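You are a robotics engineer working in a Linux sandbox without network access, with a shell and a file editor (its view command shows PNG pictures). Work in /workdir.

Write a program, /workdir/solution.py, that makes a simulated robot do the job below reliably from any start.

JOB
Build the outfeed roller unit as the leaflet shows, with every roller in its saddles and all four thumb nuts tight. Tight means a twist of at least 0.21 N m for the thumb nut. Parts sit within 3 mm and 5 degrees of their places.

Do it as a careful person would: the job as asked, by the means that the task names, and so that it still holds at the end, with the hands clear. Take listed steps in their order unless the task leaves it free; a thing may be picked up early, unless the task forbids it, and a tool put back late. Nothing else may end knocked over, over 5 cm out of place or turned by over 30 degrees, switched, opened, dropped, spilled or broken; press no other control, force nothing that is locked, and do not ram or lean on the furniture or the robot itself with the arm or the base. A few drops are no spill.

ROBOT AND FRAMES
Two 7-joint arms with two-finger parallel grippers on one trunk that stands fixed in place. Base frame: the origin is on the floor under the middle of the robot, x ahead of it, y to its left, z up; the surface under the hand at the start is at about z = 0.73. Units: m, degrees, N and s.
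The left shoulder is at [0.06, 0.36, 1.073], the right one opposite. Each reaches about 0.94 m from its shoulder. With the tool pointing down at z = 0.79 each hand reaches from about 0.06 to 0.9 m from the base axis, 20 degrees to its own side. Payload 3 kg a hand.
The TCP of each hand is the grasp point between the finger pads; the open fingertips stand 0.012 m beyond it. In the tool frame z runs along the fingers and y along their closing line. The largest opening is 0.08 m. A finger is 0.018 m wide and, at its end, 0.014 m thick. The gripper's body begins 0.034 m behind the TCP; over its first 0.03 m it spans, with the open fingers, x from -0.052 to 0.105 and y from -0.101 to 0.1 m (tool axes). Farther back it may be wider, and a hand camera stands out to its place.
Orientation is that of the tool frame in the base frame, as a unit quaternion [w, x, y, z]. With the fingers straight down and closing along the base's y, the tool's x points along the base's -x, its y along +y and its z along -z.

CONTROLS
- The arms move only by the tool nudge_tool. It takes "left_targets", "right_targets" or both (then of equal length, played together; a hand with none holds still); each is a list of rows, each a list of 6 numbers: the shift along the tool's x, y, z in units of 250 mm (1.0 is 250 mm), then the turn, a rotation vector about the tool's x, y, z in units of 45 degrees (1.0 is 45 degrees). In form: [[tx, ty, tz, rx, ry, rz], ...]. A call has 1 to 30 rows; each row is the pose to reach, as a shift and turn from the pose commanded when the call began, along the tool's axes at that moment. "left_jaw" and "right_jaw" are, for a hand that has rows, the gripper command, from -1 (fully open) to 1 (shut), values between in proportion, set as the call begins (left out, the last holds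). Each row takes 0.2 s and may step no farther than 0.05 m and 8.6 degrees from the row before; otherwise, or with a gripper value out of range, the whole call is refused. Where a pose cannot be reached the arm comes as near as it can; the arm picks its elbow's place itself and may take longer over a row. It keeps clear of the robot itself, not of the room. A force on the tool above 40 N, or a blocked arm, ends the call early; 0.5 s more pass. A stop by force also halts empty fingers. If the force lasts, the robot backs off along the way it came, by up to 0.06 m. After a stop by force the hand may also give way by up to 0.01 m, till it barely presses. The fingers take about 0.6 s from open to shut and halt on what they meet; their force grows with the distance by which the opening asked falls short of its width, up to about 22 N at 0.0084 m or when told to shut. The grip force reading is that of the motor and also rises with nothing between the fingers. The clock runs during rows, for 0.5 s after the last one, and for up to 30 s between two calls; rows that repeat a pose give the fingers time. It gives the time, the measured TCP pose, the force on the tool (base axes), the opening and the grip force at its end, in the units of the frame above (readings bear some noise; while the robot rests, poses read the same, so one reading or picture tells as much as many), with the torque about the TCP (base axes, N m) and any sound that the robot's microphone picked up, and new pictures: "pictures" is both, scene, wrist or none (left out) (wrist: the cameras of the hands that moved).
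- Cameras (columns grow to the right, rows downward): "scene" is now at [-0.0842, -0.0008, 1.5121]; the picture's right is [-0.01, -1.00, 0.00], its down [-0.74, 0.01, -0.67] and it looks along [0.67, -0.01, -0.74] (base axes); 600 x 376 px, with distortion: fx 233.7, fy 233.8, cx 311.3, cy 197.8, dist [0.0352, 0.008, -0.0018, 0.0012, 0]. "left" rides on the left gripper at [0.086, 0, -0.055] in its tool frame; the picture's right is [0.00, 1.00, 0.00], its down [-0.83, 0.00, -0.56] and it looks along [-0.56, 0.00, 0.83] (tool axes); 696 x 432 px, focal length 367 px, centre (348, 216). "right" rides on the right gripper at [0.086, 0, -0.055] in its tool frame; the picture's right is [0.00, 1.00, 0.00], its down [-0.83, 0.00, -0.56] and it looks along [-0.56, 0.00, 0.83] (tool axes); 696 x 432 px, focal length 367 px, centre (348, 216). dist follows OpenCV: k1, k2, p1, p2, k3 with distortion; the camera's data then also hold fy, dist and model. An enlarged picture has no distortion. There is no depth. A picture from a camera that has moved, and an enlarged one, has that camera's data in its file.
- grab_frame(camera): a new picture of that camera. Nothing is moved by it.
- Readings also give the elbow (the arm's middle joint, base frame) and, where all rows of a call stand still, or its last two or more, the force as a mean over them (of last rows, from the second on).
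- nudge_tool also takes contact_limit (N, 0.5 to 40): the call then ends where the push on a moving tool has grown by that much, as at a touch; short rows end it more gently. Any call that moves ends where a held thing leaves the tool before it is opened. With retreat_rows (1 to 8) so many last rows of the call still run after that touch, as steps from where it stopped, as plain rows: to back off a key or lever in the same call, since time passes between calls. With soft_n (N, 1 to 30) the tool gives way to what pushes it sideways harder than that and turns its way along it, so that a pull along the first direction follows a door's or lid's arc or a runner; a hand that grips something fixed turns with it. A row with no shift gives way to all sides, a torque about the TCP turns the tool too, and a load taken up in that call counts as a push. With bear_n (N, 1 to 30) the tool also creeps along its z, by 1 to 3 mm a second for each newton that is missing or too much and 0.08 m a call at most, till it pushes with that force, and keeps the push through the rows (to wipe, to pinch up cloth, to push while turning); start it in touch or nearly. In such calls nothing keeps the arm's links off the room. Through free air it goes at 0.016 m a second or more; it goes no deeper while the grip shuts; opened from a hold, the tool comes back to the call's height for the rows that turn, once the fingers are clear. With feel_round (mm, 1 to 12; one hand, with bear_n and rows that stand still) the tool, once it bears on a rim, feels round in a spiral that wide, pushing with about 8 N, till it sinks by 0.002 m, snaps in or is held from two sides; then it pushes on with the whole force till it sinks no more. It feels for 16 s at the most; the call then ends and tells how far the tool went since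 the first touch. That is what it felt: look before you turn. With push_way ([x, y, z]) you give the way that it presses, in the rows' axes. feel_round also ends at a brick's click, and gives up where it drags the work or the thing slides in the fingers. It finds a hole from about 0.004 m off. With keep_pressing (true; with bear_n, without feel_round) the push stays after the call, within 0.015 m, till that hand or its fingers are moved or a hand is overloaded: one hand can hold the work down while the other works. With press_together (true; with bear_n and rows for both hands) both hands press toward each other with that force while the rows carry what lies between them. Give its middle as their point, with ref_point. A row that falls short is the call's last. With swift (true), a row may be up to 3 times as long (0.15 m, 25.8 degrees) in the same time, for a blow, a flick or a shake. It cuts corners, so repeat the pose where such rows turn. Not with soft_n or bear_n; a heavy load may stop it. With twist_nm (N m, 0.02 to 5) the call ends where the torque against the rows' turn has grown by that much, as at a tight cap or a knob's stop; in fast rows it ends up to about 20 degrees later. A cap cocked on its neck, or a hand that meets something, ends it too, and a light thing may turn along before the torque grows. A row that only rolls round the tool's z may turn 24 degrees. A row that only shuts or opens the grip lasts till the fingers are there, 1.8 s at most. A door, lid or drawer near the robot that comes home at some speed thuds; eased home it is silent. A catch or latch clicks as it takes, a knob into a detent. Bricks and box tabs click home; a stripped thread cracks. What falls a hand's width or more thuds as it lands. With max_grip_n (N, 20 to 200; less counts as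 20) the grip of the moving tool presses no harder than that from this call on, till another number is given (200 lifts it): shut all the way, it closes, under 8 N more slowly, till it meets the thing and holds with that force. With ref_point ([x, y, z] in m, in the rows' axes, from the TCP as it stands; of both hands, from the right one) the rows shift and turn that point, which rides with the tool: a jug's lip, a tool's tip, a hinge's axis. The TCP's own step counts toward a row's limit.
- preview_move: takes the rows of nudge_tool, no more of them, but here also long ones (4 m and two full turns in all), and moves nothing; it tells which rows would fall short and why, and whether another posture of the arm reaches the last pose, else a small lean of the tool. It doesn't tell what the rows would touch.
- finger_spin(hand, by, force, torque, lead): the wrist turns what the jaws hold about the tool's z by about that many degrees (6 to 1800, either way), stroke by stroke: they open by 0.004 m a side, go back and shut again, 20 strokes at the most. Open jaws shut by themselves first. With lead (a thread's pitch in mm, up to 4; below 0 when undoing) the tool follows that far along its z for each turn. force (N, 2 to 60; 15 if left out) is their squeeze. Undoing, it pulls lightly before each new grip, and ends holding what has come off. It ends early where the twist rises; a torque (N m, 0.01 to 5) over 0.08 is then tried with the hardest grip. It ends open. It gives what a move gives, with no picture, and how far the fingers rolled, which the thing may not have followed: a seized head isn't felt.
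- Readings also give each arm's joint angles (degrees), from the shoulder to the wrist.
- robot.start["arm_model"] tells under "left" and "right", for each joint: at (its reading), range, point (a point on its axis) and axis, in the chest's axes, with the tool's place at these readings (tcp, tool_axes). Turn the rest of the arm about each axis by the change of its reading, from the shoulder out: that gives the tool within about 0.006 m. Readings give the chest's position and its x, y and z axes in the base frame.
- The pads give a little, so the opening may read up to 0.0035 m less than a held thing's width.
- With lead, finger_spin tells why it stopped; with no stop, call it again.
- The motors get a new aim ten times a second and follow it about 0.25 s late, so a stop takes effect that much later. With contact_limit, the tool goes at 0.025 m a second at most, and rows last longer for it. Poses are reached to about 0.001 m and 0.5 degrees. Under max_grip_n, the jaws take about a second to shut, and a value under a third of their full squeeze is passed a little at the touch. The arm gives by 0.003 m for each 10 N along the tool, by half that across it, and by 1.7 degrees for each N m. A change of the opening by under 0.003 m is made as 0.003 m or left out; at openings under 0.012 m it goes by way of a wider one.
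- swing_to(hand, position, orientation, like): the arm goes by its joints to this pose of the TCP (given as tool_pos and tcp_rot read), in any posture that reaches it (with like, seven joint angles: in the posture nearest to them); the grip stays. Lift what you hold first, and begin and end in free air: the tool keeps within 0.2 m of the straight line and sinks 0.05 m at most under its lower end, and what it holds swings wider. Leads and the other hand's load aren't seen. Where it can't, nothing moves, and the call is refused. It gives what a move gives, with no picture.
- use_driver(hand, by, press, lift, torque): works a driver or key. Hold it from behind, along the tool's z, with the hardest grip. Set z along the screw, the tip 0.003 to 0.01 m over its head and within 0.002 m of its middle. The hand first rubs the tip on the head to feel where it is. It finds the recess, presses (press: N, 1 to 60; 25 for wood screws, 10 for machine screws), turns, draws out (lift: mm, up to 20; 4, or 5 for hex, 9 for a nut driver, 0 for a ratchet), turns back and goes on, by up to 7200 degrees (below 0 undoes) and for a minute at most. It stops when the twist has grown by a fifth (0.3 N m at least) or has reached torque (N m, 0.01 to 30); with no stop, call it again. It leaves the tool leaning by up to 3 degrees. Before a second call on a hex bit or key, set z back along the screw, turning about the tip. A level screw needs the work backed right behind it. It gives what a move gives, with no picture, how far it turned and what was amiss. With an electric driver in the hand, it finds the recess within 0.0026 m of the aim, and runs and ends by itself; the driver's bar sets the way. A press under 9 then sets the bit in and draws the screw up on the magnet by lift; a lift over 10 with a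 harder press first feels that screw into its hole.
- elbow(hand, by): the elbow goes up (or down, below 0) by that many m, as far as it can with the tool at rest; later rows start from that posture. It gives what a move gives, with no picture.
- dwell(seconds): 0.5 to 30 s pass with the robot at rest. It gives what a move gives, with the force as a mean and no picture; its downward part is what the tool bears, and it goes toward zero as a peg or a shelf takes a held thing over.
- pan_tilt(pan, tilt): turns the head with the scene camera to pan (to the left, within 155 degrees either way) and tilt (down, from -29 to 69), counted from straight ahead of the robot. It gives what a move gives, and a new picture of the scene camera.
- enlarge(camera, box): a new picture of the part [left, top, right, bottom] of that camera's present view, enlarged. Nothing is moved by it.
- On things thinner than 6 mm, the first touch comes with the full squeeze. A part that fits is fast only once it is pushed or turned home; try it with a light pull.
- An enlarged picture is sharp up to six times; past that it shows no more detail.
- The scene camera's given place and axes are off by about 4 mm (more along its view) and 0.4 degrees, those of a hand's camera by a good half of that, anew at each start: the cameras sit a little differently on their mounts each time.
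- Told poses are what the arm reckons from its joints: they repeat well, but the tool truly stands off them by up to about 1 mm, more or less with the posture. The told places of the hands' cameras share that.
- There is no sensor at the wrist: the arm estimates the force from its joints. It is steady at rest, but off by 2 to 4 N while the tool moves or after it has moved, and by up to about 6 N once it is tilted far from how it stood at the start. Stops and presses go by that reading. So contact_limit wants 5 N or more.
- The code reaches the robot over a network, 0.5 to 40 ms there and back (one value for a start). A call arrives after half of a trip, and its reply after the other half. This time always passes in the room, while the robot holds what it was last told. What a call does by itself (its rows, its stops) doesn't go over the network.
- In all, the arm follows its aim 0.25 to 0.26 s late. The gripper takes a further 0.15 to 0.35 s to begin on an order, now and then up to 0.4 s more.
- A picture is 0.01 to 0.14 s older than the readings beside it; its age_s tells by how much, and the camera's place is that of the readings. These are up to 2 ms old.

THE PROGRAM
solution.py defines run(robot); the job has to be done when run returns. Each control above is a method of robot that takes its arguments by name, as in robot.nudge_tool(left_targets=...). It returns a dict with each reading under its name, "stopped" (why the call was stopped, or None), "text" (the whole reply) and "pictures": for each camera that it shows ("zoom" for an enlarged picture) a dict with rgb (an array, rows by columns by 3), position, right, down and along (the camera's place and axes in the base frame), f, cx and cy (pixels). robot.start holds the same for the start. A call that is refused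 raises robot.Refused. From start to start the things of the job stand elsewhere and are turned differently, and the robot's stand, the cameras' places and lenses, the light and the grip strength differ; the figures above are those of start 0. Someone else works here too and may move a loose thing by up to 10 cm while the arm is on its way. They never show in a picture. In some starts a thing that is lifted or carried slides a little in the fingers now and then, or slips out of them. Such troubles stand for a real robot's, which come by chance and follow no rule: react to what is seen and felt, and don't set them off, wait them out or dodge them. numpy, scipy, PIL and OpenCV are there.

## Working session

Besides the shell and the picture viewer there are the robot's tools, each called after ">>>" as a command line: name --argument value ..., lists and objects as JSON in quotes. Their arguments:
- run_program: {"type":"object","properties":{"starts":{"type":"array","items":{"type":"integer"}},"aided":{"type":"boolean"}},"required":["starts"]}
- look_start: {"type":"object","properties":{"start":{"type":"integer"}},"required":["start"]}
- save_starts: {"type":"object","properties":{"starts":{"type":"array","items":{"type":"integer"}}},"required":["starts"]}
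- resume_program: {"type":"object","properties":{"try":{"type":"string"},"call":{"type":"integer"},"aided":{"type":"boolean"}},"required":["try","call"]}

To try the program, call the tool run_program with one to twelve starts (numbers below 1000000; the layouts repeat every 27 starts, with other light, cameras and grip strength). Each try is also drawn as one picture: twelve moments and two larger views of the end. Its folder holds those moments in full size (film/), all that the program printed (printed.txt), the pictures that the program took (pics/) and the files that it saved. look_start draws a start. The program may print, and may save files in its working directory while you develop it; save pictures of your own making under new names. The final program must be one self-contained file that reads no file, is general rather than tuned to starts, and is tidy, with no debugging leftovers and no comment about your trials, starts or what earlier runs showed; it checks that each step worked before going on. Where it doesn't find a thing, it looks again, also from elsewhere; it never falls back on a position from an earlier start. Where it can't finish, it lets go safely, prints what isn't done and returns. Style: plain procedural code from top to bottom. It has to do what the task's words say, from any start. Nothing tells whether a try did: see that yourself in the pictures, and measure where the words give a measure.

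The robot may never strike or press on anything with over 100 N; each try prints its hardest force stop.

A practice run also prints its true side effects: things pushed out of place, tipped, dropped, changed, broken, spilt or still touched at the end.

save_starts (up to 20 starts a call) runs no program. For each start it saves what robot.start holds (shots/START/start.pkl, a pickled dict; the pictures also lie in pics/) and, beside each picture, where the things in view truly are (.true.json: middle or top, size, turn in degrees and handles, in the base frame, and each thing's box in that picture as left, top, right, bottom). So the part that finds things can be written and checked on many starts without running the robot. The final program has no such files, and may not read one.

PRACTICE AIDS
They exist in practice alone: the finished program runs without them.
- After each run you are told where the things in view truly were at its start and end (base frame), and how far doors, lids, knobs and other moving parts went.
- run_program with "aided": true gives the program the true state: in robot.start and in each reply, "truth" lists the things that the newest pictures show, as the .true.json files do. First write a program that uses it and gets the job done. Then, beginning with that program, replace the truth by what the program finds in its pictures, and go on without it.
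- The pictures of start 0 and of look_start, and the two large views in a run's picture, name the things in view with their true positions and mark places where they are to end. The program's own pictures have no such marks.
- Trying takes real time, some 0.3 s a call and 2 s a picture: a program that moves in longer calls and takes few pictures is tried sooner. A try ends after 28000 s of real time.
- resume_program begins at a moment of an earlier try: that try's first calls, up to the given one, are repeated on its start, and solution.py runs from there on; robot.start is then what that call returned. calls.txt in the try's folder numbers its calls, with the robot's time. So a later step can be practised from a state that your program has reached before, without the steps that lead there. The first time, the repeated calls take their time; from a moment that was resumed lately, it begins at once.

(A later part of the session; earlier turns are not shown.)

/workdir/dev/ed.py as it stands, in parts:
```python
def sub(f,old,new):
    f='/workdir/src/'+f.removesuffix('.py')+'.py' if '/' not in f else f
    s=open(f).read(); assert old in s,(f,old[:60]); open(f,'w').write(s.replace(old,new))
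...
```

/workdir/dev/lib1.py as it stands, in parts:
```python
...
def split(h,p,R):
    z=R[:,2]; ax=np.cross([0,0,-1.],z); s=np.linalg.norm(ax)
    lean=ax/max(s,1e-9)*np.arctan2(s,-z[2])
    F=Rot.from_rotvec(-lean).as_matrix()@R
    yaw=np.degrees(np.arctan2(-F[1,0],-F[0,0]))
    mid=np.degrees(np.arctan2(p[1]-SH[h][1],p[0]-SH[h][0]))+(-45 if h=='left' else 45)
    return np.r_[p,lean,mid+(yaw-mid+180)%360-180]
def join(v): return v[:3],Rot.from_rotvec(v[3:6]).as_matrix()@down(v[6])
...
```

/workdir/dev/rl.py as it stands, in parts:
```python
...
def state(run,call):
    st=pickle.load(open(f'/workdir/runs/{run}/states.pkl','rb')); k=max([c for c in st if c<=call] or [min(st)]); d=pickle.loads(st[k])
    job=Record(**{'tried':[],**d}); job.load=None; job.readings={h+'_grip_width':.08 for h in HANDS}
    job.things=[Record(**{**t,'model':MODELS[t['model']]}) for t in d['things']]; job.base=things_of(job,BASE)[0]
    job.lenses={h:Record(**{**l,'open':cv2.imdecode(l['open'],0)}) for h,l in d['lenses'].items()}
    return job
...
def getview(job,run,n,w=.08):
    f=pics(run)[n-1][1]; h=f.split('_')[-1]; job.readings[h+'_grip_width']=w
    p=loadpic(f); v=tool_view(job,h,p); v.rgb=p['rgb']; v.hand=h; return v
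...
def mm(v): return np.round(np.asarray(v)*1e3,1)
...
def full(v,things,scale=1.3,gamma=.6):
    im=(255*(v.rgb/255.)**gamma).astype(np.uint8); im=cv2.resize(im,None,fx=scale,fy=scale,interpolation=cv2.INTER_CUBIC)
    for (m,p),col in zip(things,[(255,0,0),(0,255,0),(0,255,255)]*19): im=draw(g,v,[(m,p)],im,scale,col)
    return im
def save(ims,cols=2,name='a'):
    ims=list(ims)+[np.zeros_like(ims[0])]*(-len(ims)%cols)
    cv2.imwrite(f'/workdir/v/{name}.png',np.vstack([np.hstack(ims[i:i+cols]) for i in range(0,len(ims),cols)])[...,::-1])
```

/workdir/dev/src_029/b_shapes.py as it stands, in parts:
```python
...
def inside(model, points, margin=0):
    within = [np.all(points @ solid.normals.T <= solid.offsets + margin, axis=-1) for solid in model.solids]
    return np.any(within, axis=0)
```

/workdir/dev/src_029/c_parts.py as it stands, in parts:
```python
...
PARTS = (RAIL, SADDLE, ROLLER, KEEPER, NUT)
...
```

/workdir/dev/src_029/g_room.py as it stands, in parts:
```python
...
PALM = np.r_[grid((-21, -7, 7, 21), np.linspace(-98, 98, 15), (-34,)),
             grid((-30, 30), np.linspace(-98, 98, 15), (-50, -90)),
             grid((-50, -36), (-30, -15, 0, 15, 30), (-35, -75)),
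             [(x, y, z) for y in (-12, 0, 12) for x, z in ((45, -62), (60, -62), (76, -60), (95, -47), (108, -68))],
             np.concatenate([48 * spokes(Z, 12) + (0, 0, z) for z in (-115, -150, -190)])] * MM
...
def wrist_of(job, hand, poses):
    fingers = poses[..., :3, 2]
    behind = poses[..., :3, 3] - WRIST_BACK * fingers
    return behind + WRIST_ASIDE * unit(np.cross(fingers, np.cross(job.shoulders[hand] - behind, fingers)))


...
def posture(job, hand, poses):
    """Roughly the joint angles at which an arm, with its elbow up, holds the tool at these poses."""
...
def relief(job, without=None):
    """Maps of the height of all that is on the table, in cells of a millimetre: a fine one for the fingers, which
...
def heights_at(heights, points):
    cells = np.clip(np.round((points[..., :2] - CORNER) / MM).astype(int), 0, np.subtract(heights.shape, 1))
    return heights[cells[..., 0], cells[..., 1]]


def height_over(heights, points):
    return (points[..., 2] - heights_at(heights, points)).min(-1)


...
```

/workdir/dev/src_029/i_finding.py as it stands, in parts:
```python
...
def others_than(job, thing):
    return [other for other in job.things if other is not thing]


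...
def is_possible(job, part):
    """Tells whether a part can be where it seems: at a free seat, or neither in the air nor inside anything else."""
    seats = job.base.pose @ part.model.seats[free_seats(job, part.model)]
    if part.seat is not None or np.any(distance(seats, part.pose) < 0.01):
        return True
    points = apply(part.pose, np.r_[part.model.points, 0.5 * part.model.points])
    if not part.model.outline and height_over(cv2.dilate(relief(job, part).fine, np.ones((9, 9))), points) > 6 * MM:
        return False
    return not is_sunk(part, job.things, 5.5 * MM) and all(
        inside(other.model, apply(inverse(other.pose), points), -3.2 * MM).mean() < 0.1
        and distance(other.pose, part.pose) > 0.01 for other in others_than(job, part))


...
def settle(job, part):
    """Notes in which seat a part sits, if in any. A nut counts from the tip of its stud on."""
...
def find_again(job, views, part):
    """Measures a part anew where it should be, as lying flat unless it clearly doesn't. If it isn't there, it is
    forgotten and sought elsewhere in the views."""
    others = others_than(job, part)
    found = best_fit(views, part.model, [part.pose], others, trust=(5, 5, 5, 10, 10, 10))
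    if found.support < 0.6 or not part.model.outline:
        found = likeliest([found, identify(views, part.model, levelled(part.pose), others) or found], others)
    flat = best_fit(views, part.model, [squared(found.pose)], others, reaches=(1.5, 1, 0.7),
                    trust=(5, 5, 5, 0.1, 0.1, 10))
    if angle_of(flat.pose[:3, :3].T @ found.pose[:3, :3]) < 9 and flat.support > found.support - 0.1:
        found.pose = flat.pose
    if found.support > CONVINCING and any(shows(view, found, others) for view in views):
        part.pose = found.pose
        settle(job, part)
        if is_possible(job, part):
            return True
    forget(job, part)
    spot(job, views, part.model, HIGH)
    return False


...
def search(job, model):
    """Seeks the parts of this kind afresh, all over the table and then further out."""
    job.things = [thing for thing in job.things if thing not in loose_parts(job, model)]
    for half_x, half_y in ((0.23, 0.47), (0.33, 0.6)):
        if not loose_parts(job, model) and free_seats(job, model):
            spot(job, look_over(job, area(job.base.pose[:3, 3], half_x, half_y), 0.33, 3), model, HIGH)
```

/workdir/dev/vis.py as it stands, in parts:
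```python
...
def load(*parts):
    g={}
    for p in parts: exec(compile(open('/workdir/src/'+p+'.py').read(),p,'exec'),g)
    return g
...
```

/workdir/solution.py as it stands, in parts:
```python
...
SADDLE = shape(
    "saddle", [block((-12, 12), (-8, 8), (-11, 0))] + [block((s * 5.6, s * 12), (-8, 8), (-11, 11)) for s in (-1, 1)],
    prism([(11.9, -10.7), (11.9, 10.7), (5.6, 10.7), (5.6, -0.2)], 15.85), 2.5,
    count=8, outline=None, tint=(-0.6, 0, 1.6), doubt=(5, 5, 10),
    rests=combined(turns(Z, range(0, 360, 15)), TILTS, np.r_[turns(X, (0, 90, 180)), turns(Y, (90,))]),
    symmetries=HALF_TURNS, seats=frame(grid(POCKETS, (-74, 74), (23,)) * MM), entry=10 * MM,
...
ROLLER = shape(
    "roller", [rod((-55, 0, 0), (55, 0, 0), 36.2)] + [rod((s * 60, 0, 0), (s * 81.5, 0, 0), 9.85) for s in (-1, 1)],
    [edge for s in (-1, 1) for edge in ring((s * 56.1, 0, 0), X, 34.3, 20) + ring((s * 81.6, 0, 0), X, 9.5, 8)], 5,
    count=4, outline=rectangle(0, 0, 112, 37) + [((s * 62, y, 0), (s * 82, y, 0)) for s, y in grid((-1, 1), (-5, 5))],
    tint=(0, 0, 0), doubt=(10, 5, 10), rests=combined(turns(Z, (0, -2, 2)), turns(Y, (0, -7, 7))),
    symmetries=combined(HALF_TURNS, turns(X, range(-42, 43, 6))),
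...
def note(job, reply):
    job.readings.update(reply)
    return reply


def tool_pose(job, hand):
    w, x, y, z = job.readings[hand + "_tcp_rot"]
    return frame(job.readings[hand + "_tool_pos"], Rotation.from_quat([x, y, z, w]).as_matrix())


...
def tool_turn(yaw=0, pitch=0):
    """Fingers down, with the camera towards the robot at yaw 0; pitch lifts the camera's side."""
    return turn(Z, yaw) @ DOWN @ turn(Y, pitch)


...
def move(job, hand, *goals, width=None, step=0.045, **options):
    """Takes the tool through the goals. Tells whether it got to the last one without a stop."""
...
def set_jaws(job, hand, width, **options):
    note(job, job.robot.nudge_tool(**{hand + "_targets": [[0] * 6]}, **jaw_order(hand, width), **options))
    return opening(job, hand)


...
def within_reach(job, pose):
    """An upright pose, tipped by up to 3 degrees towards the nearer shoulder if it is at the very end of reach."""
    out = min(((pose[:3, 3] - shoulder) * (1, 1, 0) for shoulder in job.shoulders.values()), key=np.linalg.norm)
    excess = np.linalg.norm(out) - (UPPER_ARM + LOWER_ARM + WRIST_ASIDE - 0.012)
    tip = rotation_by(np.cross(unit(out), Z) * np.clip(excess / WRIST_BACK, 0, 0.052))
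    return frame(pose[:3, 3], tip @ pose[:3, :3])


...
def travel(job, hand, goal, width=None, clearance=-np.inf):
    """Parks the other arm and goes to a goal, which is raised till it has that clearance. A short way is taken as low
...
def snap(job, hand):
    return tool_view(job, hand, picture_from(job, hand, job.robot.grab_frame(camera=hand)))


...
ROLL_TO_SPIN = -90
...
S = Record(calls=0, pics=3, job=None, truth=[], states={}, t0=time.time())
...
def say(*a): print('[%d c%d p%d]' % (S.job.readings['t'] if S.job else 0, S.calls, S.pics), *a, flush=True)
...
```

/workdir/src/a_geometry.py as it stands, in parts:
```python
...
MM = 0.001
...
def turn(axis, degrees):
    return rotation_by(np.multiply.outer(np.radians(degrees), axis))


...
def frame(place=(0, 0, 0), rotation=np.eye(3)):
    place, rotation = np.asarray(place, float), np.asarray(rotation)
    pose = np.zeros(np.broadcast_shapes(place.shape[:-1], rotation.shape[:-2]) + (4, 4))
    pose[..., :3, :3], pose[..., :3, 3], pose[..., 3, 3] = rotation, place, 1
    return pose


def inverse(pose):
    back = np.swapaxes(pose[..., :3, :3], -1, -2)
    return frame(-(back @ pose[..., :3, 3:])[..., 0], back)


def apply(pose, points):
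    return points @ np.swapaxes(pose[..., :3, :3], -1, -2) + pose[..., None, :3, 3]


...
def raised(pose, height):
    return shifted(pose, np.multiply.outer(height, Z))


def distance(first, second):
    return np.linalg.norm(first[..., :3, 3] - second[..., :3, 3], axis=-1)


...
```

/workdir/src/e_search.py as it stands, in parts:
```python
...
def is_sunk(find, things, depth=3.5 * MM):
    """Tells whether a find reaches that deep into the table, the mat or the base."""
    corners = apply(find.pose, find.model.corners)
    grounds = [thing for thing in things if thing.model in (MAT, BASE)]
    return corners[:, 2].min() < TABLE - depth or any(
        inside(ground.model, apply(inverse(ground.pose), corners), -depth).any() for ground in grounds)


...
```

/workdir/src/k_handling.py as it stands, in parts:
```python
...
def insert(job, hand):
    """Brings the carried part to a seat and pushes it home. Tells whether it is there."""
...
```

```bash
cd /workdir; grep -n "c365" runs/030_start56/printed.txt | cut -c1-400; cat > /tmp/q.py <<'E'
import sys; sys.path.insert(0,'/workdir/dev')
from rl import *
run='030_start56'
job=state(run,355)
v=getview(job,run,140); v2=getview(job,run,141,.024)
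pose=raised(v.tool,-.04); print(mm(pose[:3,3]),pose[:3,:3])
maps=relief(job)
body=apply(pose,PALM); h=body[:,2]-heights_at(maps.coarse,body); i=np.argsort(h)[:6]
print(mm(h[i]),mm(PALM[i]),mm(body[i]))
w=wrist_of(job,'left',pose); print('wrist',mm(w), posture(job,'left',pose))
for t in job.things: print(t.model.name,mm(t.pose[:3,3]),t.seat, np.round(np.degrees(np.arctan2(t.pose[1,0],t.pose[0,0]))))
save([full(v,[],1),full(v2,[],1)])
E
./py /tmp/q.py
```

```text
179:[455 c365 p140]    STOP nudge_tool stopped in row 2 (left hand): the force on the tool passed its limit at 40 N (the readings are from after the stop); the commanded pose is now the mea
180:[457 c365 p140]    move left False err [-0.2 -0.4  0.1] [ 0.1 -0.2 -0.1] goal [ 576 -156  754] lean 38 [71.8, 58.9, -29.0, 91.7, -30.8, 19.3, -85.3]
[ 577.  -158.4  754.9] [[ 0.79  0.13  0.6 ]
 [ 0.1  -0.99  0.08]
 [ 0.61 -0.   -0.79]]
[20.4 20.6 22.2 22.2 22.3 22.3] [[ -7.  84. -34.]
 [ -7.  98. -34.]
 [-36.  30. -35.]
 [-36.  15. -35.]
 [-36.   0. -35.]
 [-36. -15. -35.]] [[ 562.2 -245.2  777.4]
 [ 564.  -259.1  777.4]
 [ 531.6 -194.8  760.7]
 [ 529.6 -179.9  760.7]
 [ 527.6 -165.1  760.7]
 [ 525.6 -150.2  760.7]]
wrist [422.7 -93.8 905.2] [  51.37   55.16   -0.     92.57   -0.     17.06 -105.22]
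base [715.1  59.1 756.6] None 89.0
leaflet [1037.8   48.4  861.2] None -89.0
mat [709.3  60.  738.3] None 90.0
keeper strip [ 709.5 -308.1  752.1] None 0.0
keeper strip [ 709.4 -253.1  752.3] None 0.0
roller [584.  340.8 757.8] None 90.0
roller [654.2 341.8 759.8] None 90.0
roller [724.2 341.6 759.5] None 90.0
roller [829.5 326.6 756.7] None 101.0
roller rack [689.3 340.6 748.9] None 90.0
sticks [ 709.7 -281.1  743.3] None -180.0
thumb nut [ 851.7 -127.5  743. ] None -0.0
thumb nut [ 833.6 -190.4  745. ] None 0.0
thumb nut [ 773.3 -182.5  744.7] None -90.0
thumb nut [ 904.5 -281.7  743.4] None 86.0
saddle [ 887.8 -229.3  748.6] None -52.0
saddle [ 520.  -298.   746.3] None -46.0
side rail [641.1  59.9 773.6] 1 89.0
side rail [789.1  58.3 773.6] 0 89.0
saddle [641.4  90.9 779.6] 5 89.0
saddle [640.7  28.9 779.6] 3 89.0
saddle [788.7  27.3 779.6] 2 89.0
saddle [789.4  89.3 779.6] 4 89.0
saddle [642.1 152.9 779.6] 7 89.0
saddle [ 582.  -157.   746.6] None -82.0
```

View /workdir/v/a.png

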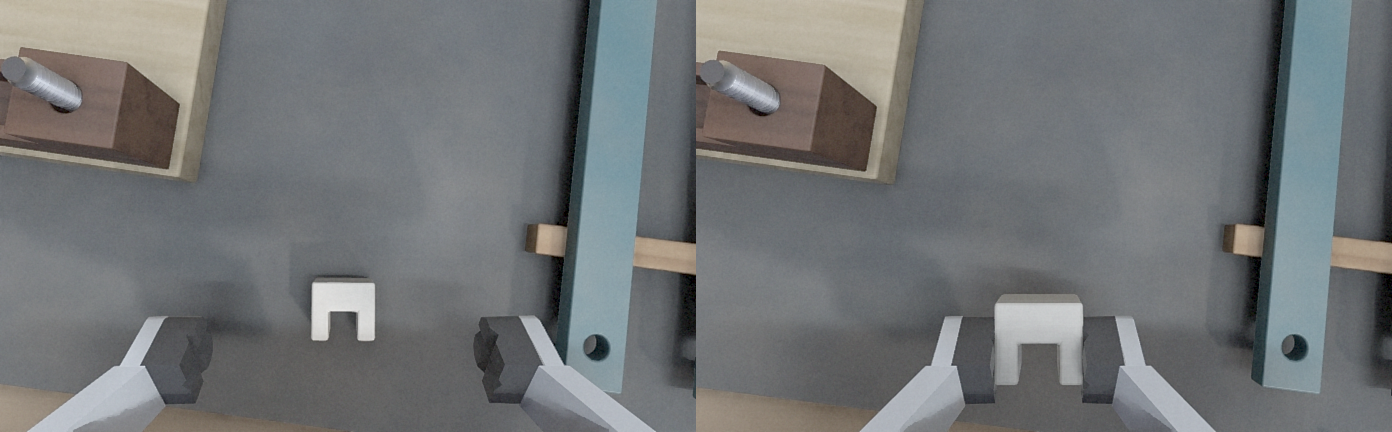

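```bash
cd /workdir; cat > /tmp/q.py <<'E'
import sys,re,glob,pickle; sys.path.insert(0,'/workdir/dev')
from rl import *
st=pickle.load(open(glob.glob('/workdir/shots/0/start.pkl')[0],'rb'))
M=st['arm_model']; print({k:np.round(v,3).tolist() for k,v in M['left'].items()})
def fk(h,q):
    m=M[h]; T=np.eye(4); pts=[]
    for i in range(7):
        pts.append(apply(T,np.array(m['point'][i])))
        p=np.array(m['point'][i]); T=T@frame(p,turn(np.array(m['axis'][i]),q[i]-m['at'][i]))@frame(-p)
    return np.array(pts)+[0,0,1.073]
rows=[]
for f in glob.glob('/workdir/runs/0[12]*/printed.txt')+glob.glob('/workdir/runs/030*/printed.txt'):
    for l in open(f):
        m=re.search(r'move (left|right) (\w+).*lean (\d+) (\[.*\])',l)
        if m:
            q=eval(m[4]); e=fk(m[1],q)[3]; rows.append((np.hypot(e[0],e[1]),f.split('/')[3],l.split(']')[0],m[1],m[2],m[3],q,np.round(e,3)))
rows.sort(key=lambda r:r[0]); print(len(rows))
for r in rows[:25]: print('%.3f'%r[0],*r[1:])
E
./py /tmp/q.py; grep -l "passed its limit" runs/*/printed.txt | xargs grep -c "passed its limit"
```

```text
runs/005_start0/printed.txt:7
runs/005_start1/printed.txt:7
runs/005_start2/printed.txt:7
runs/005_start3/printed.txt:6
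runs/005_start5/printed.txt:7
runs/005_start6/printed.txt:7
runs/007_start0/printed.txt:1
runs/012_start1/printed.txt:9
runs/012_start8/printed.txt:3
runs/020_start2/printed.txt:1
runs/020_start5/printed.txt:5
runs/030_start56/printed.txt:1Traceback (most recent call last):
  File "/tmp/q.py", line 4, in <module>
    M=st['arm_model']; print({k:np.round(v,3).tolist() for k,v in M['left'].items()})
                                ~~~~~~~~^^^^^
    return _wrapfunc(a, 'round', decimals=decimals, out=out)
    return _wrapit(obj, method, *args, **kwds)
    result = getattr(arr, method)(*args, **kwds)
numpy._core._exceptions._UFuncOutputCastingError: Cannot cast ufunc 'multiply' output from dtype('float64') to dtype('bool') with casting rule 'same_kind'
```

```bash
cd /workdir; sed -i 's/print({k:np.round(v,3).tolist() for k,v in M\[.left.\].items()})/print(M["left"])/' /tmp/q.py; ./py /tmp/q.py | cut -c1-1500; grep -A1 "passed its limit" runs/020_start*/printed.txt runs/012_start*/printed.txt | grep -v STOP | cut -c1-220
```

```text
{'at': [5.18, -8.93, 4.92, 137.65, 1.06, 51.25, 9.49], 'range': [[-164.0, 164.0], [-99.0, 99.0], [-164.0, 164.0], [6.0, 174.0], [-164.0, 164.0], [-33.0, 179.0], [-209.0, 119.0]], 'point': [[0.06, 0.36, 0.0], [0.06, 0.36, 0.0], [0.0111, 0.3644, 0.3122], [0.0914, 0.3501, 0.3249], [0.4375, 0.2912, 0.1489], [0.4375, 0.2912, 0.1489], [0.5243, 0.2768, 0.0419]], 'axis': [[0.0, 0.0, -1.0], [0.0902, 0.9959, 0.0], [0.1547, -0.014, -0.9879], [0.1742, 0.9846, 0.0133], [-0.7694, 0.1277, 0.6259], [0.1628, 0.9867, -0.0012], [0.0001, 0.0012, 1.0]], 'slides': [False, False, False, False, False, False, False], 'tcp': [0.5243, 0.2766, -0.0581], 'tool_axes': [[-1.0, -0.0021, 0.0001], [-0.0021, 1.0, -0.0012], [-0.0001, -0.0012, -1.0]]}
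runs/020_start2/printed.txt-[678 c505 p203]    move left False err [-3.7 30.3 14. ] [-0.2  1.5 -6.6] goal [592  -8 778] lean 20 [16.7, 37.5, 14.8, 114.0, 23.3, 22.7, -81.6]
--
runs/020_start5/printed.txt-[859 c486 p179]    move right False err [ -2.2 -10.    6.5] [-0.5  0.7  0.2] goal [535  75 782] lean 35 [47.6, 54.2, 0.6, 76.5, -21.9, 78.9, -29.5]
--
runs/020_start5/printed.txt-[1028 c606 p238]    move left False err [ 0.2 -0.9 48.7] [-0.  -0.1 -0.1] goal [534 -61 794] lean 3 [44.2, 32.0, -2.3, 110.0, -1.5, 35.8, 44.1]
runs/020_start5/printed.txt-[1029 c607 p238]    move left False err [22.5  4.4 49.1] [-0.1 -2.5  1.6] goal [512 -66 793] lean 0 [43.6, 32.1, -1.8, 109.6, -1.1, 36.4, 43.3]
runs/020_start5/printed.txt-[1038 c610 p238]    move left False err [ 1.9  0.3 25.7] [-1.6  0.2 -0.5] goal [511 171 793] lean 4 [18.9, 18.9, 3.1, 136.3, 4.6, 28.7, -161.7]
runs/020_start5/printed.txt-[1039 c611 p238]    move left False err [ 1.   7.1 16.4] [-2.4  0.1 -2.5] goal [513 149 793] lean 1 [20.0, 20.6, 3.7, 136.8, 4.0, 23.3, -159.2]
--
runs/012_start1/printed.txt-[396 c314 p145]    move left False err [12.5 12.3 26.4] [   8.6    2.9 -115.3] goal [429 -43 794] lean 7 [159.3, -55.2, -113.4, 123.4, -71.2, 53.0, -22.7]
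--
runs/012_start1/printed.txt-[528 c428 p178]    move left False err [ 7.6 58.1 24.2] [ 3.3 -1.6 11.3] goal [299  33 855] lean 17 [125.4, -66.5, -90.4, 149.8, -61.9, 69.7, 6.5]
--
runs/012_start1/printed.txt-[529 c431 p179]    move left False err [-33.7  85.9  94.6] [ 1.5 -1.3 10.9] goal [341   5 793] lean 17 [123.8, -67.4, -89.3, 150.4, -61.4, 69.3, 5.1]
--
runs/012_start1/printed.txt-[693 c516 p210]    move left False err [  7.7 169.5  61.3] [ 0.6 -9.9  2.3] goal [330 -57 857] lean 36 [124.5, -42.3, -88.6, 142.0, -29.1, 69.2, 55.9]
runs/012_start1/printed.txt-[694 c518 p211]    move right False err [  -0.3  460.  -220.3] [ -7.9 -32.6  -7.4] goal [ 350 -500 1050] lean 0 [-22.0, -98.3, 107.3, 146.9, 91.8, 58.4, 22.4]
runs/012_start1/printed.txt-[695 c519 p211]    move left False err [-13.3 115.8 124. ] [-1.2 -7.8  1.6] goal [358 -17 791] lean 36 [129.5, -42.7, -92.7, 138.7, -27.2, 69.3, 53.4]
--
runs/012_start1/printed.txt-[735 c528 p214]    move left False err [ 6.9 17.7  5.2] [-0.3 -1.   3.3] goal [320  45 884] lean 33 [146.2, -66.4, -94.9, 129.0, -48.5, 91.5, -30.3]
runs/012_start1/printed.txt-[736 c530 p215]    move right False err [  -0.1  440.9 -197.3] [-11.3 -30.5   0. ] goal [ 350 -500 1050] lean 0 [-21.2, -98.4, 103.9, 150.1, 89.7, 62.1, 11.8]
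runs/012_start1/printed.txt-[737 c531 p215]    move left False err [-0.7 41.1 73.9] [-3.9  0.8  2.9] goal [338   5 808] lean 33 [148.1, -68.0, -96.5, 126.2, -48.8, 89.4, -33.5]
--
runs/012_start8/printed.txt-[994 c687 p304]    move left False err [ 229.6 -640.1 -145.2] [-33.5 -37.3 -89. ] goal [ 350  500 1050] lean 0 [157.5, -82.2, -105.0, 101.7, -68.9, 30.6, -27.7]
--
runs/012_start8/printed.txt-[996 c690 p305]    move left False err [ 231.4 -633.8 -120.7] [-31.5 -40.3 -90. ] goal [ 350  500 1050] lean 0 [156.1, -79.4, -104.4, 103.6, -70.2, 28.9, -26.7]
--
runs/012_start8/printed.txt-[1007 c694 p306]    move left False err [82.2 38.  54.4] [-19.8  13.3 -89.7] goal [ 490 -166  862] lean 41 [158.1, -72.0, -107.6, 104.6, -69.6, 32.3, -9.4]Traceback (most recent call last):
  File "/tmp/q.py", line 16, in <module>
    q=eval(m[4]); e=fk(m[1],q)[3]; rows.append((np.hypot(e[0],e[1]),f.split('/')[3],l.split(']')[0],m[1],m[2],m[3],q,np.round(e,3)))
                                                              ~^^^
IndexError: index 1 is out of bounds for axis 0 with size 1
```

```bash
cd /workdir; sed -i 's/print(M\["left"\])/pass/; s/q=eval(m\[4\]); e=/q=eval(m[4])\n            if len(q)<7: continue\n            e=/; s#glob.glob(./workdir/runs/0\[12\]\*/printed.txt.)#glob.glob("/workdir/runs/02[1-9]*/printed.txt")#' /tmp/q.py; ./py /tmp/q.py | cut -c1-200
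```

```text
Traceback (most recent call last):
  File "/tmp/q.py", line 18, in <module>
    e=fk(m[1],q)[3]; rows.append((np.hypot(e[0],e[1]),f.split('/')[3],l.split(']')[0],m[1],m[2],m[3],q,np.round(e,3)))
                                                ~^^^
IndexError: index 1 is out of bounds for axis 0 with size 1
```

```bash
cd /workdir; sed -i 's/return np.array(pts)+/return np.array(pts).reshape(7,3)+/' /tmp/q.py; ./py /tmp/q.py | cut -c1-200
```

```text
2546
0.086 023_start33 [895 c625 p217 left True 43 [103.5, 52.8, -47.6, 123.7, -48.2, 7.0, -54.9] [0.05 0.07 1.22]
0.088 028_start33 [725 c359 p134 left True 41 [102.9, 52.6, -47.3, 124.0, -47.6, 5.6, -52.7] [0.06 0.07 1.22]
0.096 030_start84 [425 c311 p121 left True 45 [97.9, 62.3, -51.3, 115.4, -43.0, -1.0, -62.9] [0.08 0.05 1.17]
0.104 028_start33 [728 c361 p134 left False 41 [104.5, 46.0, -49.4, 127.0, -46.8, 7.9, -57.3] [0.05 0.09 1.25]
0.126 025_start30 [553 c389 p169 left True 45 [91.8, 57.6, -46.3, 111.8, -64.8, 4.4, -46.5] [0.11 0.06 1.19]
0.136 025_start32 [641 c500 p172 left True 45 [88.4, 60.2, -41.8, 102.2, -38.5, 10.5, -71.7] [0.12 0.06 1.18]
0.137 024_start28 [537 c413 p154 left True 45 [83.2, 48.2, -14.2, 101.1, -35.3, 58.1, -39.2] [0.11 0.08 1.22]
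0.137 030_start55 [492 c378 p146 left True 45 [83.1, 48.3, -14.0, 101.1, -35.3, 58.0, -39.2] [0.12 0.07 1.22]
0.139 030_start83 [1647 c888 p282 left True 53 [87.9, 69.5, -45.8, 89.8, -36.2, 14.8, -82.3] [0.13 0.05 1.13]
0.142 028_start33 [778 c394 p143 left False 38 [90.5, 45.1, -38.8, 121.7, -76.5, 7.2, -51.1] [0.11 0.09 1.25]
0.143 024_start30 [524 c383 p143 left True 45 [84.8, 64.3, -33.6, 86.7, -34.6, 24.1, -73.8] [0.13 0.05 1.15]
0.144 025_start32 [539 c426 p154 left True 45 [85.3, 59.2, -34.6, 95.3, -40.4, 22.2, -68.1] [0.13 0.06 1.18]
0.152 029_start60 [1330 c757 p285 left True 41 [87.0, 43.4, -32.4, 120.3, -75.6, 16.9, -41.9] [0.12 0.1  1.25]
0.153 025_start38 [348 c292 p122 left True 27 [83.5, 46.4, -25.2, 110.4, -22.8, 19.1, 3.4] [0.13 0.09 1.24]
0.154 025_start30 [586 c415 p177 left True 45 [82.3, 62.9, -30.7, 86.3, -39.6, 25.3, -71.7] [0.14 0.06 1.15]
0.169 028_start30 [233 c183 p86 left False 45 [80.5, 62.8, -34.5, 87.3, -36.4, 17.9, -79.8] [0.16 0.06 1.16]
0.169 030_start64 [487 c383 p148 left False 45 [80.8, 62.0, -36.2, 91.5, -36.6, 16.9, -76.7] [0.16 0.06 1.16]
0.170 030_start84 [472 c338 p129 left True 37 [78.5, 61.3, -26.9, 86.4, -29.3, 24.1, -83.9] [0.16 0.06 1.16]
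0.171 030_start83 [304 c244 p106 right True 31 [85.0, 47.0, -45.1, 134.0, -30.7, -5.0, 93.9] [ 0.14 -0.1   1.25]
0.172 028_start30 [244 c190 p88 left False 45 [79.6, 62.5, -33.4, 86.7, -37.9, 19.0, -79.1] [0.16 0.06 1.16]
0.173 029_start65 [512 c364 p172 left True 25 [78.0, 45.1, -20.2, 109.8, -26.7, 19.8, 3.8] [0.15 0.09 1.24]
0.173 024_start29 [344 c275 p119 right True 31 [84.7, 46.4, -45.3, 133.5, -36.1, -3.9, 99.0] [ 0.14 -0.1   1.25]
0.174 025_start29 [346 c283 p119 right True 31 [84.6, 46.8, -45.5, 133.4, -36.2, -4.3, 99.0] [ 0.14 -0.1   1.25]
0.175 030_start56 [289 c240 p106 right True 31 [84.5, 46.5, -45.8, 133.4, -39.7, -4.8, 101.5] [ 0.14 -0.1   1.25]
0.176 028_start30 [254 c197 p90 left True 45 [78.6, 63.2, -32.3, 85.9, -39.6, 19.0, -77.6] [0.17 0.06 1.15]
```

```bash
cd /workdir; cat dev/h_spin.py; cat dev/mk.py; for s in 54 55 56 62 63 64 66 83 85 91 94; do echo -n "$s "; grep -o -m1 "finger_force[^,]*" runs/030_start$s/printed.txt; done; grep -h -B1 -A1 "spin " runs/030_start55/printed.txt | grep -v "^--" | cut -c1-170 | sed -n 10,50p
```

```text
real_fit_all = fit_all
def fit_all(job, model): return model in (SADDLE, ROLLER) or real_fit_all(job, model)
real_tighten = tighten
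def tighten(job, nut):
    real_tighten(job, nut)
    if not nut.tight: return
    def J(tag): say('ESC', tag, job.readings['stopped'], job.readings[hand + '_joint angles'], job.readings[hand + '_elbow'], mm(tool_pose(job, hand)[:3, 3]))
    for k in range(2):
        poses = within_reach(job, frame(nut.pose[:3, 3])) @ frame((9.8 + 2 * k) * MM * Z, tool_turn(np.arange(0, 360, 15)))
        hand = job.hand = 'right' if strain(job, 'right', poses).min() < 8 else job.hand
        goal = poses[np.argmin(abs(posture(job, hand, poses)[:, 6] - ROLL_TO_SPIN))]
        if not travel(job, hand, raised(goal, 0.025), 0.044) or not move(job, hand, goal, contact_limit=8): continue
        spin(job, hand); J('spun')
        if move(job, hand, raised(tool_pose(job, hand), 0.04)): continue
        J('stuck')
        say(job.robot.preview_move(**{hand + '_targets': [[0, 0, -0.1, 0, 0, 0]]})['text'])
        r = note(job, job.robot.elbow(hand=hand, by=0.3)); J('elbow'); say(r['text'][-300:])
        if move(job, hand, raised(tool_pose(job, hand), 0.04)): J('free'); continue
        for s in (-1, 1):
            r = note(job, job.robot.nudge_tool(**{hand + '_targets': [[0, 0, 0, 0, 0, s * .1]]})); J('roll'); say(r['text'][-300:])
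        if move(job, hand, raised(tool_pose(job, hand), 0.04)): J('free'); continue
        for d in ((0, -.02, .01), (.02, 0, .01), (-.02, 0, .01), (0, .02, .01)):
            if move(job, hand, shifted(tool_pose(job, hand), d)): J('free %s' % (d,)); break
        else:
            over = raised(tool_pose(job, hand), 0.1)
            try: note(job, job.robot.swing_to(hand=hand, position=over[:3, 3].tolist(), orientation=job.readings[hand + '_tcp_rot'])); J('swung')
            except job.robot.Refused as e: say('ESC refused', e)
import sys,glob,pickle,base64
src=''.join(open(f).read() for f in sorted(glob.glob('/workdir/src/*.py')))
if sys.argv[1:]!=['final']:
    tr=open('/workdir/dev/trace.py').read()
    if len(sys.argv)>2:
        st=pickle.load(open(f'/workdir/runs/{sys.argv[1]}/states.pkl','rb')); c=int(sys.argv[2])
        tr=tr.replace('RESUME = None','RESUME = (%d, %r)'%(c,base64.b64encode(st[c]).decode()))
    import os
    if os.environ.get('STOP'): tr=tr.replace('STOP_AT = None','STOP_AT = %r'%os.environ['STOP'])
    src+=tr
compile(src,'s','exec'); open('/workdir/solution.py','w').write(src)
54 55 56 62 63 64 66 83 85 91 94 [994 c678 p232]    joints [21.7, 15.9, 0.0, 143.8, -0.4, 20.5, -82.8] [-2.4, 17.4, 21.4, 143.3, -17.3, 21.4, -173.0]
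[1079 c739 p249]  insert True
[1079 c740 p249]    spin 1100.0 7
[1148 c740 p249]    joints [30.8, 20.9, 2.8, 132.8, -0.6, 26.2, -56.5] [74.0, 27.3, -37.3, 131.2, 35.6, 30.6, 118.4]
[1162 c749 p251]    move right True err [-0.3 -0.4  0.1] [ 0.2  0.  -0.4] goal [493 -69 819] lean 0 [35.5, 21.5, -1.6, 132.8, 1.9, 25.6, -87.3]
[1162 c750 p251]    spin 1130.0 7
[1231 c750 p251]    joints [35.5, 21.5, -1.6, 132.8, 1.9, 25.6, -87.3] [76.1, 29.3, -39.2, 130.6, 37.5, 31.5, 118.6]
[1244 c758 p253]    move right True err [-0.4  0.1  0.5] [-0.1 -0.2 -0. ] goal [493 -69 816] lean 0 [34.8, 21.9, -0.9, 132.8, 0.4, 25.2, -86.3]
[1244 c759 p253]    spin 950.0 6
[1307 c759 p253]    joints [34.8, 21.9, -0.9, 132.8, 0.4, 25.2, -86.3] [75.4, 28.4, -38.5, 131.0, 36.2, 31.2, 118.6]
[1319 c767 p255]    move right True err [-0.6  0.4 -0.2] [-0.2  0.1  0.3] goal [492 -69 816] lean 0 [34.9, 21.8, -0.9, 132.8, 0.5, 25.5, -86.5]
[1319 c768 p255]    spin 745.0 8
[1386 c768 p255]    joints [34.9, 21.8, -0.9, 132.8, 0.5, 25.5, -86.5] [56.8, 23.3, -21.0, 132.8, 19.0, 26.4, 108.3]
[1399 c776 p257]    move right True err [ 0.9  0.2 -0.4] [-0.1 -0.2 -0.1] goal [491 -70 816] lean 0 [34.1, 21.8, -0.2, 133.1, -0.3, 25.0, -85.8]
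[1399 c777 p257]    spin 513.0 8
[1458 c777 p257]    joints [34.1, 21.8, -0.2, 133.1, -0.3, 25.0, -85.8] [47.9, 22.3, -12.9, 133.0, 10.4, 25.6, 81.3]
[1470 c785 p259]    move right True err [-0.2  0.1 -0.2] [ 0.4 -0.1  0.2] goal [491 -71 815] lean 0 [32.7, 21.8, 1.1, 133.4, -0.2, 24.6, -86.3]
[1470 c786 p259]    spin 950.0 6
[1533 c786 p259]    joints [32.7, 21.8, 1.1, 133.4, -0.2, 24.6, -86.3] [75.3, 28.3, -38.3, 131.3, 35.4, 31.2, 118.8]
[1546 c794 p261]    move right True err [ 0.2  0.4 -0.4] [ 0.3  0.1 -0.4] goal [489 -71 816] lean 0 [33.5, 21.6, 0.4, 133.5, 0.4, 24.8, -86.1]
[1546 c795 p261]    STOP finger_spin the twist at the wrist rose to the torque asked for
[1546 c795 p261]    spin 800.0 7
[1613 c795 p261]    joints [33.5, 21.6, 0.4, 133.5, 0.4, 24.8, -86.1] [39.4, 21.6, -4.9, 133.8, 4.1, 24.7, -6.3]
[1641 c819 p269]  insert True
[1641 c820 p269]    spin 1100.0 7
[1707 c820 p269]    joints [21.1, 36.0, 5.7, 106.0, -4.2, 38.1, -70.2] [44.4, 37.8, -18.9, 106.1, 19.9, 38.4, 115.2]
[1721 c829 p271]    move right True err [-0.1 -0.1  0.2] [ 0.  0. -0.] goal [634 -74 820] lean 0 [25.9, 36.1, 0.6, 105.9, -0.5, 38.0, -93.2]
[1721 c830 p271]    spin 1120.0 7
[1787 c830 p271]    joints [25.9, 36.1, 0.6, 105.9, -0.5, 38.0, -93.2] [46.5, 38.8, -21.1, 105.4, 20.7, 39.4, 114.3]
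[1800 c838 p273]    move right True err [ 0.2 -0.4  0.4] [0.  0.  0.1] goal [634 -74 816] lean 0 [25.4, 36.5, 1.1, 106.0, -1.0, 37.5, -93.1]
[1800 c839 p273]    STOP finger_spin the twist at the wrist rose to the torque asked for
[1800 c839 p273]    spin 451.0 5
[1843 c839 p273]    joints [25.4, 36.5, 1.1, 106.0, -1.0, 37.5, -93.1] [30.6, 36.5, -4.3, 106.0, 4.5, 37.6, -1.2]
[1910 c889 p286]  insert True
[1910 c890 p286]    spin 1040.0 7
[1974 c890 p286]    joints [15.7, 30.8, 1.3, 115.1, -0.7, 34.0, -83.6] [-23.5, 41.2, 41.9, 112.5, -40.6, 42.3, -198.3]
[1986 c899 p288]    move left True err [-0.4 -0.3 -0.2] [0.  0.2 0. ] goal [636 183 819] lean 0 [15.0, 31.2, 2.1, 115.2, -1.9, 33.7, -86.6]
[1986 c900 p288]    spin 1030.0 7
[2051 c900 p288]    joints [15.0, 31.2, 2.1, 115.2, -1.9, 33.7, -86.6] [-22.7, 40.7, 40.6, 113.2, -40.6, 40.7, -192.8]
[2062 c908 p290]    move left True err [-0.1 -0.2 -0.3] [-0.  -0.2  0.4] goal [635 183 816] lean 0 [15.6, 31.4, 1.5, 115.6, -1.4, 32.9, -86.6]
[2062 c909 p290]    STOP finger_spin the twist at the wrist rose to the torque asked for
```

```bash
cd /workdir; cp -r src dev/src_030; cat > /tmp/e.py <<'E'
import sys; sys.path.insert(0,'/workdir/dev')
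from ed import *
sub('src/i_finding.py','''    """Tells whether a part can be where it seems: at a free seat, or neither in the air nor inside anything else."""''',
'''    """Tells whether a part can be where it seems: at a free seat, or not inside anything else, and not in the air
    unless it is seen so clearly that it must lie on something unknown."""''')
sub('src/i_finding.py','''    if not part.model.outline and height_over(cv2.dilate(relief(job, part).fine, np.ones((9, 9))), points) > 6 * MM:
        return False
    return not is_sunk(part, job.things, 5.5 * MM) and all(
        inside(other.model, apply(inverse(other.pose), points), -3.2 * MM).mean() < 0.1
        and distance(other.pose, part.pose) > 0.01 for other in others_than(job, part))
''','''    doubtful = not part.model.outline and part.support < 0.7
    if doubtful and height_over(cv2.dilate(relief(job, part).fine, np.ones((9, 9))), points) > 6 * MM:
        return False
    return not is_sunk(part, job.things, 5.5 * MM) and not any(
        inside(other.model, apply(inverse(other.pose), points), -3.2 * MM).mean() >= 0.1
        or other.model in PARTS and distance(other.pose, part.pose) < 0.01 for other in others_than(job, part))
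''')
sub('src/i_finding.py','''        part.pose = found.pose
        settle(job, part)''','''        part.pose, part.support = found.pose, found.support
        settle(job, part)''')
E
cat dev/ed.py; python3 /tmp/e.py; ./py dev/why.py 030_start84 171 203 | cut -c1-150; cat src/f_motion.py
```

```text
def sub(f,old,new):
    f='/workdir/src/'+f.removesuffix('.py')+'.py' if '/' not in f else f
    s=open(f).read(); assert old in s,(f,old[:60]); open(f,'w').write(s.replace(old,new))
def span(f,a,b,new):
    f='/workdir/src/'+f.removesuffix('.py')+'.py' if '/' not in f else f
    s=open(f).read(); i=s.index(a); j=s.index(b,i) if b else len(s); open(f,'w').write(s[:i]+new+s[j:])
171 True [712.3 -89.9 767.6] [714.5 -91.3 765.6] [0. 1. 0.] sup 0.78 [0.67, 0.65] possible True floor 729.3 [([0.791, -0.122, 0.78], -90.0, 0), ([0.71
203 True [703.6 -92.6 782.4] [702.6 -92.  783.7] [0. 0. 1.] sup 0.76 [0.58, 0.73] possible True floor 729.5 [([0.791, -0.122, 0.78], -90.0, 0), ([0.71


# ---------------------------------------------------------------- moving the arms

HANDS = ("left", "right")
SIDE = {"left": 1, "right": -1}
DOWN = np.diag([-1.0, 1.0, -1.0])
FULL_OPENING = 0.08


class Stuck(Exception):
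    """An arm can't be got out of the way."""


def other_hand(hand):
    return HANDS[hand == "left"]


def note(job, reply):
    job.readings.update(reply)
    return reply


def tool_pose(job, hand):
    w, x, y, z = job.readings[hand + "_tcp_rot"]
    return frame(job.readings[hand + "_tool_pos"], Rotation.from_quat([x, y, z, w]).as_matrix())


def opening(job, hand):
    return job.readings[hand + "_grip_width"]


def tool_turn(yaw=0, pitch=0):
    """Fingers down, with the camera towards the robot at yaw 0; pitch lifts the camera's side."""
    return turn(Z, yaw) @ DOWN @ turn(Y, pitch)


def between(start, end, step=0.045, swing=8.0):
    """The poses that lead from one pose to another in steps of at most that many metres and degrees."""
    shift, twist = (end - start)[:3, 3], Rotation.from_matrix(end[:3, :3] @ start[:3, :3].T).as_rotvec()
    count = int(max(np.linalg.norm(shift) / step, np.degrees(np.linalg.norm(twist)) / swing)) + 1
    shares = np.arange(1, count + 1)[:, None] / count
    return list(frame(start[:3, 3] + shares * shift, rotation_by(shares * twist) @ start[:3, :3]))


def rows_to(job, hand, poses):
    relative = inverse(tool_pose(job, hand)) @ np.array(poses)
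    twists = Rotation.from_matrix(relative[:, :3, :3]).as_rotvec(degrees=True)
    return np.c_[relative[:, :3, 3] / 0.25, twists / 45].tolist()


def jaw_order(hand, width):
    return {} if width is None else {hand + "_jaw": float(np.clip(1 - 2 * width / FULL_OPENING, -1, 1))}


def move(job, hand, *goals, width=None, step=0.045, **options):
    """Takes the tool through the goals. Tells whether it got to the last one without a stop."""
    poses = []
    for start, end in zip((tool_pose(job, hand),) + goals, goals):
        poses += between(start, end, step)
    poses.append(poses[-1])
    for part in np.array_split(poses, (len(poses) + 29) // 30):
        rows = {hand + "_targets": rows_to(job, hand, part)}
        reply = note(job, job.robot.nudge_tool(**rows, **jaw_order(hand, width), **options))
        if reply["stopped"] or distance(tool_pose(job, hand), part[-1]) > 6 * MM:
            return False
    return True


def set_jaws(job, hand, width, **options):
    note(job, job.robot.nudge_tool(**{hand + "_targets": [[0] * 6]}, **jaw_order(hand, width), **options))
    return opening(job, hand)
```

```bash
cd /workdir; cat > dev/h_twist.py <<'E'

real_fit_all = fit_all
def fit_all(job, model): return model in (SADDLE, ROLLER) or real_fit_all(job, model)
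real_tighten = tighten
real_spin = spin
def spin(job, hand, *a):
    r = real_spin(job, hand, *a); say('TW spun', r, job.readings[hand + '_moment'], job.readings[hand + '_finger_force'], job.readings['text'][-260:].replace('\n', ' | ') if not S.__dict__.get('said') else ''); S.said = 1
    return r
def tighten(job, nut):
    real_tighten(job, nut)
    poses = within_reach(job, frame(nut.pose[:3, 3])) @ frame(9.8 * MM * Z, tool_turn(np.arange(0, 360, 15)))
    hand = job.hand
    goal = poses[np.argmin(abs(posture(job, hand, poses)[:, 6] - ROLL_TO_SPIN))]
    if not travel(job, hand, raised(goal, 0.025), 0.044) or not move(job, hand, goal, contact_limit=8): return
    def yaw():
        T = [t for t in S.truth if 'nut' in t['name'] and np.linalg.norm(nut.pose[:3, 3] - t['centre']) < .01]
        return T[0]['yaw'] if T else None
    def sweep(tag, steps):
        out = []
        for s in steps:
            note(job, job.robot.nudge_tool(**{hand + '_targets': [[0, 0, 0, 0, 0, s / 45]] * 3}))
            out.append('%.2f' % job.readings[hand + '_moment'][2])
        snap(job, hand)
        say('TW', tag, hand, ' '.join(out), 'yaw', yaw(), 'grip', job.readings[hand + '_finger_force'], 'base', [t['yaw'] for t in S.truth if 'base' in t['name']])
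    say('TW tight', nut.tight, 'seat', nut.seat)
    sweep('free+', [1.5] * 3); sweep('free-', [-1.5] * 3)
    set_jaws(job, hand, 0); sweep('shut', [0])
    sweep('grip+', [1] * 8); sweep('grip+', [2] * 6)
    set_jaws(job, hand, 0.044); sweep('open', [0]); set_jaws(job, hand, 0)
    sweep('grip-', [-1] * 8); sweep('grip-', [-2] * 8)
    set_jaws(job, hand, 0.044); move(job, hand, raised(tool_pose(job, hand), 0.04))
    nut.tight = True
E
python3 dev/mk.py; cat dev/h_twist.py >> solution.py
```

```text
(no output)
```

>>> run_program --starts '[55,56]' --aided true

```text
start 55: the program ran to its end; ended at 1591 s after 669 calls; force stops 0; side effects: none; picture: runs/031_start55/film.png
truly, at the start (base frame, m): side rail middle [0.431, 0.06, 0.756], turned -90.0 degrees; keeper strip middle [0.56, -0.252, 0.753], turned 0.0 degrees; side rail middle [0.705, 0.06, 0.756], turned -90.0 degrees; keeper strip middle [0.56, -0.307, 0.753], turned 0.0 degrees; nylon saddle middle [0.433, -0.116, 0.75], turned 122.0 degrees; nylon saddle middle [0.357, -0.138, 0.738], turned 133.0 degrees; nylon saddle middle [0.735, -0.242, 0.75], turned -149.0 degrees; nylon saddle middle [0.351, -0.015, 0.742], turned 92.0 degrees; nylon saddle middle [0.425, -0.19, 0.75], turned -13.0 degrees; nylon saddle middle [0.599, -0.212, 0.75], turned 87.0 degrees; nylon saddle middle [0.571, -0.133, 0.75], turned -93.0 degrees; nylon saddle middle [0.767, 0.058, 0.738], turned 73.0 degrees; steel roller middle [0.435, 0.341, 0.759], turned 0.0 degrees; steel roller middle [0.505, 0.341, 0.759], turned 0.0 degrees; steel roller middle [0.575, 0.341, 0.759], turned 0.0 degrees; steel roller middle [0.708, 0.331, 0.757], turned 24.0 degrees
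truly, at the end (base frame, m): side rail middle [0.638, 0.057, 0.774], turned -90.0 degrees; keeper strip middle [0.638, 0.058, 0.795], turned 90.0 degrees; side rail middle [0.49, 0.059, 0.774], turned -90.0 degrees; keeper strip middle [0.49, 0.059, 0.795], turned 90.0 degrees; nylon saddle middle [0.433, -0.116, 0.75], turned 122.0 degrees; nylon saddle middle [0.357, -0.138, 0.738], turned 133.0 degrees; nylon saddle middle [0.735, -0.242, 0.75], turned -149.0 degrees; nylon saddle middle [0.351, -0.015, 0.742], turned 92.0 degrees; nylon saddle middle [0.425, -0.19, 0.75], turned -13.0 degrees; nylon saddle middle [0.599, -0.212, 0.75], turned 87.0 degrees; nylon saddle middle [0.571, -0.133, 0.75], turned -93.0 degrees; nylon saddle middle [0.767, 0.058, 0.738], turned 73.0 degrees; steel roller middle [0.435, 0.341, 0.759], turned 0.0 degrees; steel roller middle [0.505, 0.341, 0.759], turned 0.0 degrees; steel roller middle [0.575, 0.341, 0.759], turned 0.0 degrees; steel roller middle [0.708, 0.331, 0.757], turned 24.0 degrees

start 56: the program ran to its end; ended at 1606 s after 741 calls; force stops 0; side effects: none; picture: runs/031_start56/film.png
truly, at the start (base frame, m): side rail middle [0.581, 0.06, 0.756], turned -90.0 degrees; keeper strip middle [0.71, -0.252, 0.753], turned 0.0 degrees; side rail middle [0.855, 0.06, 0.756], turned -90.0 degrees; keeper strip middle [0.71, -0.307, 0.753], turned 0.0 degrees; nylon saddle middle [0.517, 0.103, 0.745], turned 23.0 degrees; nylon saddle middle [0.521, -0.296, 0.746], turned 135.0 degrees; nylon saddle middle [0.888, -0.229, 0.75], turned 128.0 degrees; nylon saddle middle [0.536, 0.003, 0.75], turned -112.0 degrees; nylon saddle middle [0.518, -0.111, 0.745], turned 0.0 degrees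; nylon saddle middle [0.675, -0.158, 0.75], turned -172.0 degrees; nylon saddle middle [0.501, -0.047, 0.738], turned -100.0 degrees; nylon saddle middle [0.913, -0.178, 0.738], turned 72.0 degrees; steel roller middle [0.585, 0.341, 0.759], turned 0.0 degrees; steel roller middle [0.655, 0.341, 0.759], turned 0.0 degrees; steel roller middle [0.725, 0.341, 0.759], turned 0.0 degrees; steel roller middle [0.83, 0.326, 0.757], turned -169.0 degrees
truly, at the end (base frame, m): side rail middle [0.786, 0.059, 0.774], turned -91.0 degrees; keeper strip middle [0.638, 0.06, 0.795], turned 89.0 degrees; side rail middle [0.638, 0.061, 0.774], turned -91.0 degrees; keeper strip middle [0.786, 0.058, 0.795], turned 89.0 degrees; nylon saddle middle [0.514, 0.104, 0.745], turned 23.0 degrees; nylon saddle middle [0.518, -0.296, 0.745], turned 132.0 degrees; nylon saddle middle [0.888, -0.229, 0.75], turned 128.0 degrees; nylon saddle middle [0.536, 0.003, 0.75], turned -112.0 degrees; nylon saddle middle [0.516, -0.111, 0.745], turned 0.0 degrees; nylon saddle middle [0.675, -0.158, 0.75], turned -172.0 degrees; nylon saddle middle [0.501, -0.047, 0.738], turned -100.0 degrees; nylon saddle middle [0.913, -0.178, 0.738], turned 72.0 degrees; steel roller middle [0.585, 0.341, 0.759], turned 0.0 degrees; steel roller middle [0.655, 0.341, 0.759], turned 0.0 degrees; steel roller middle [0.725, 0.341, 0.759], turned 0.0 degrees; steel roller middle [0.83, 0.326, 0.757], turned -169.0 degrees
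```

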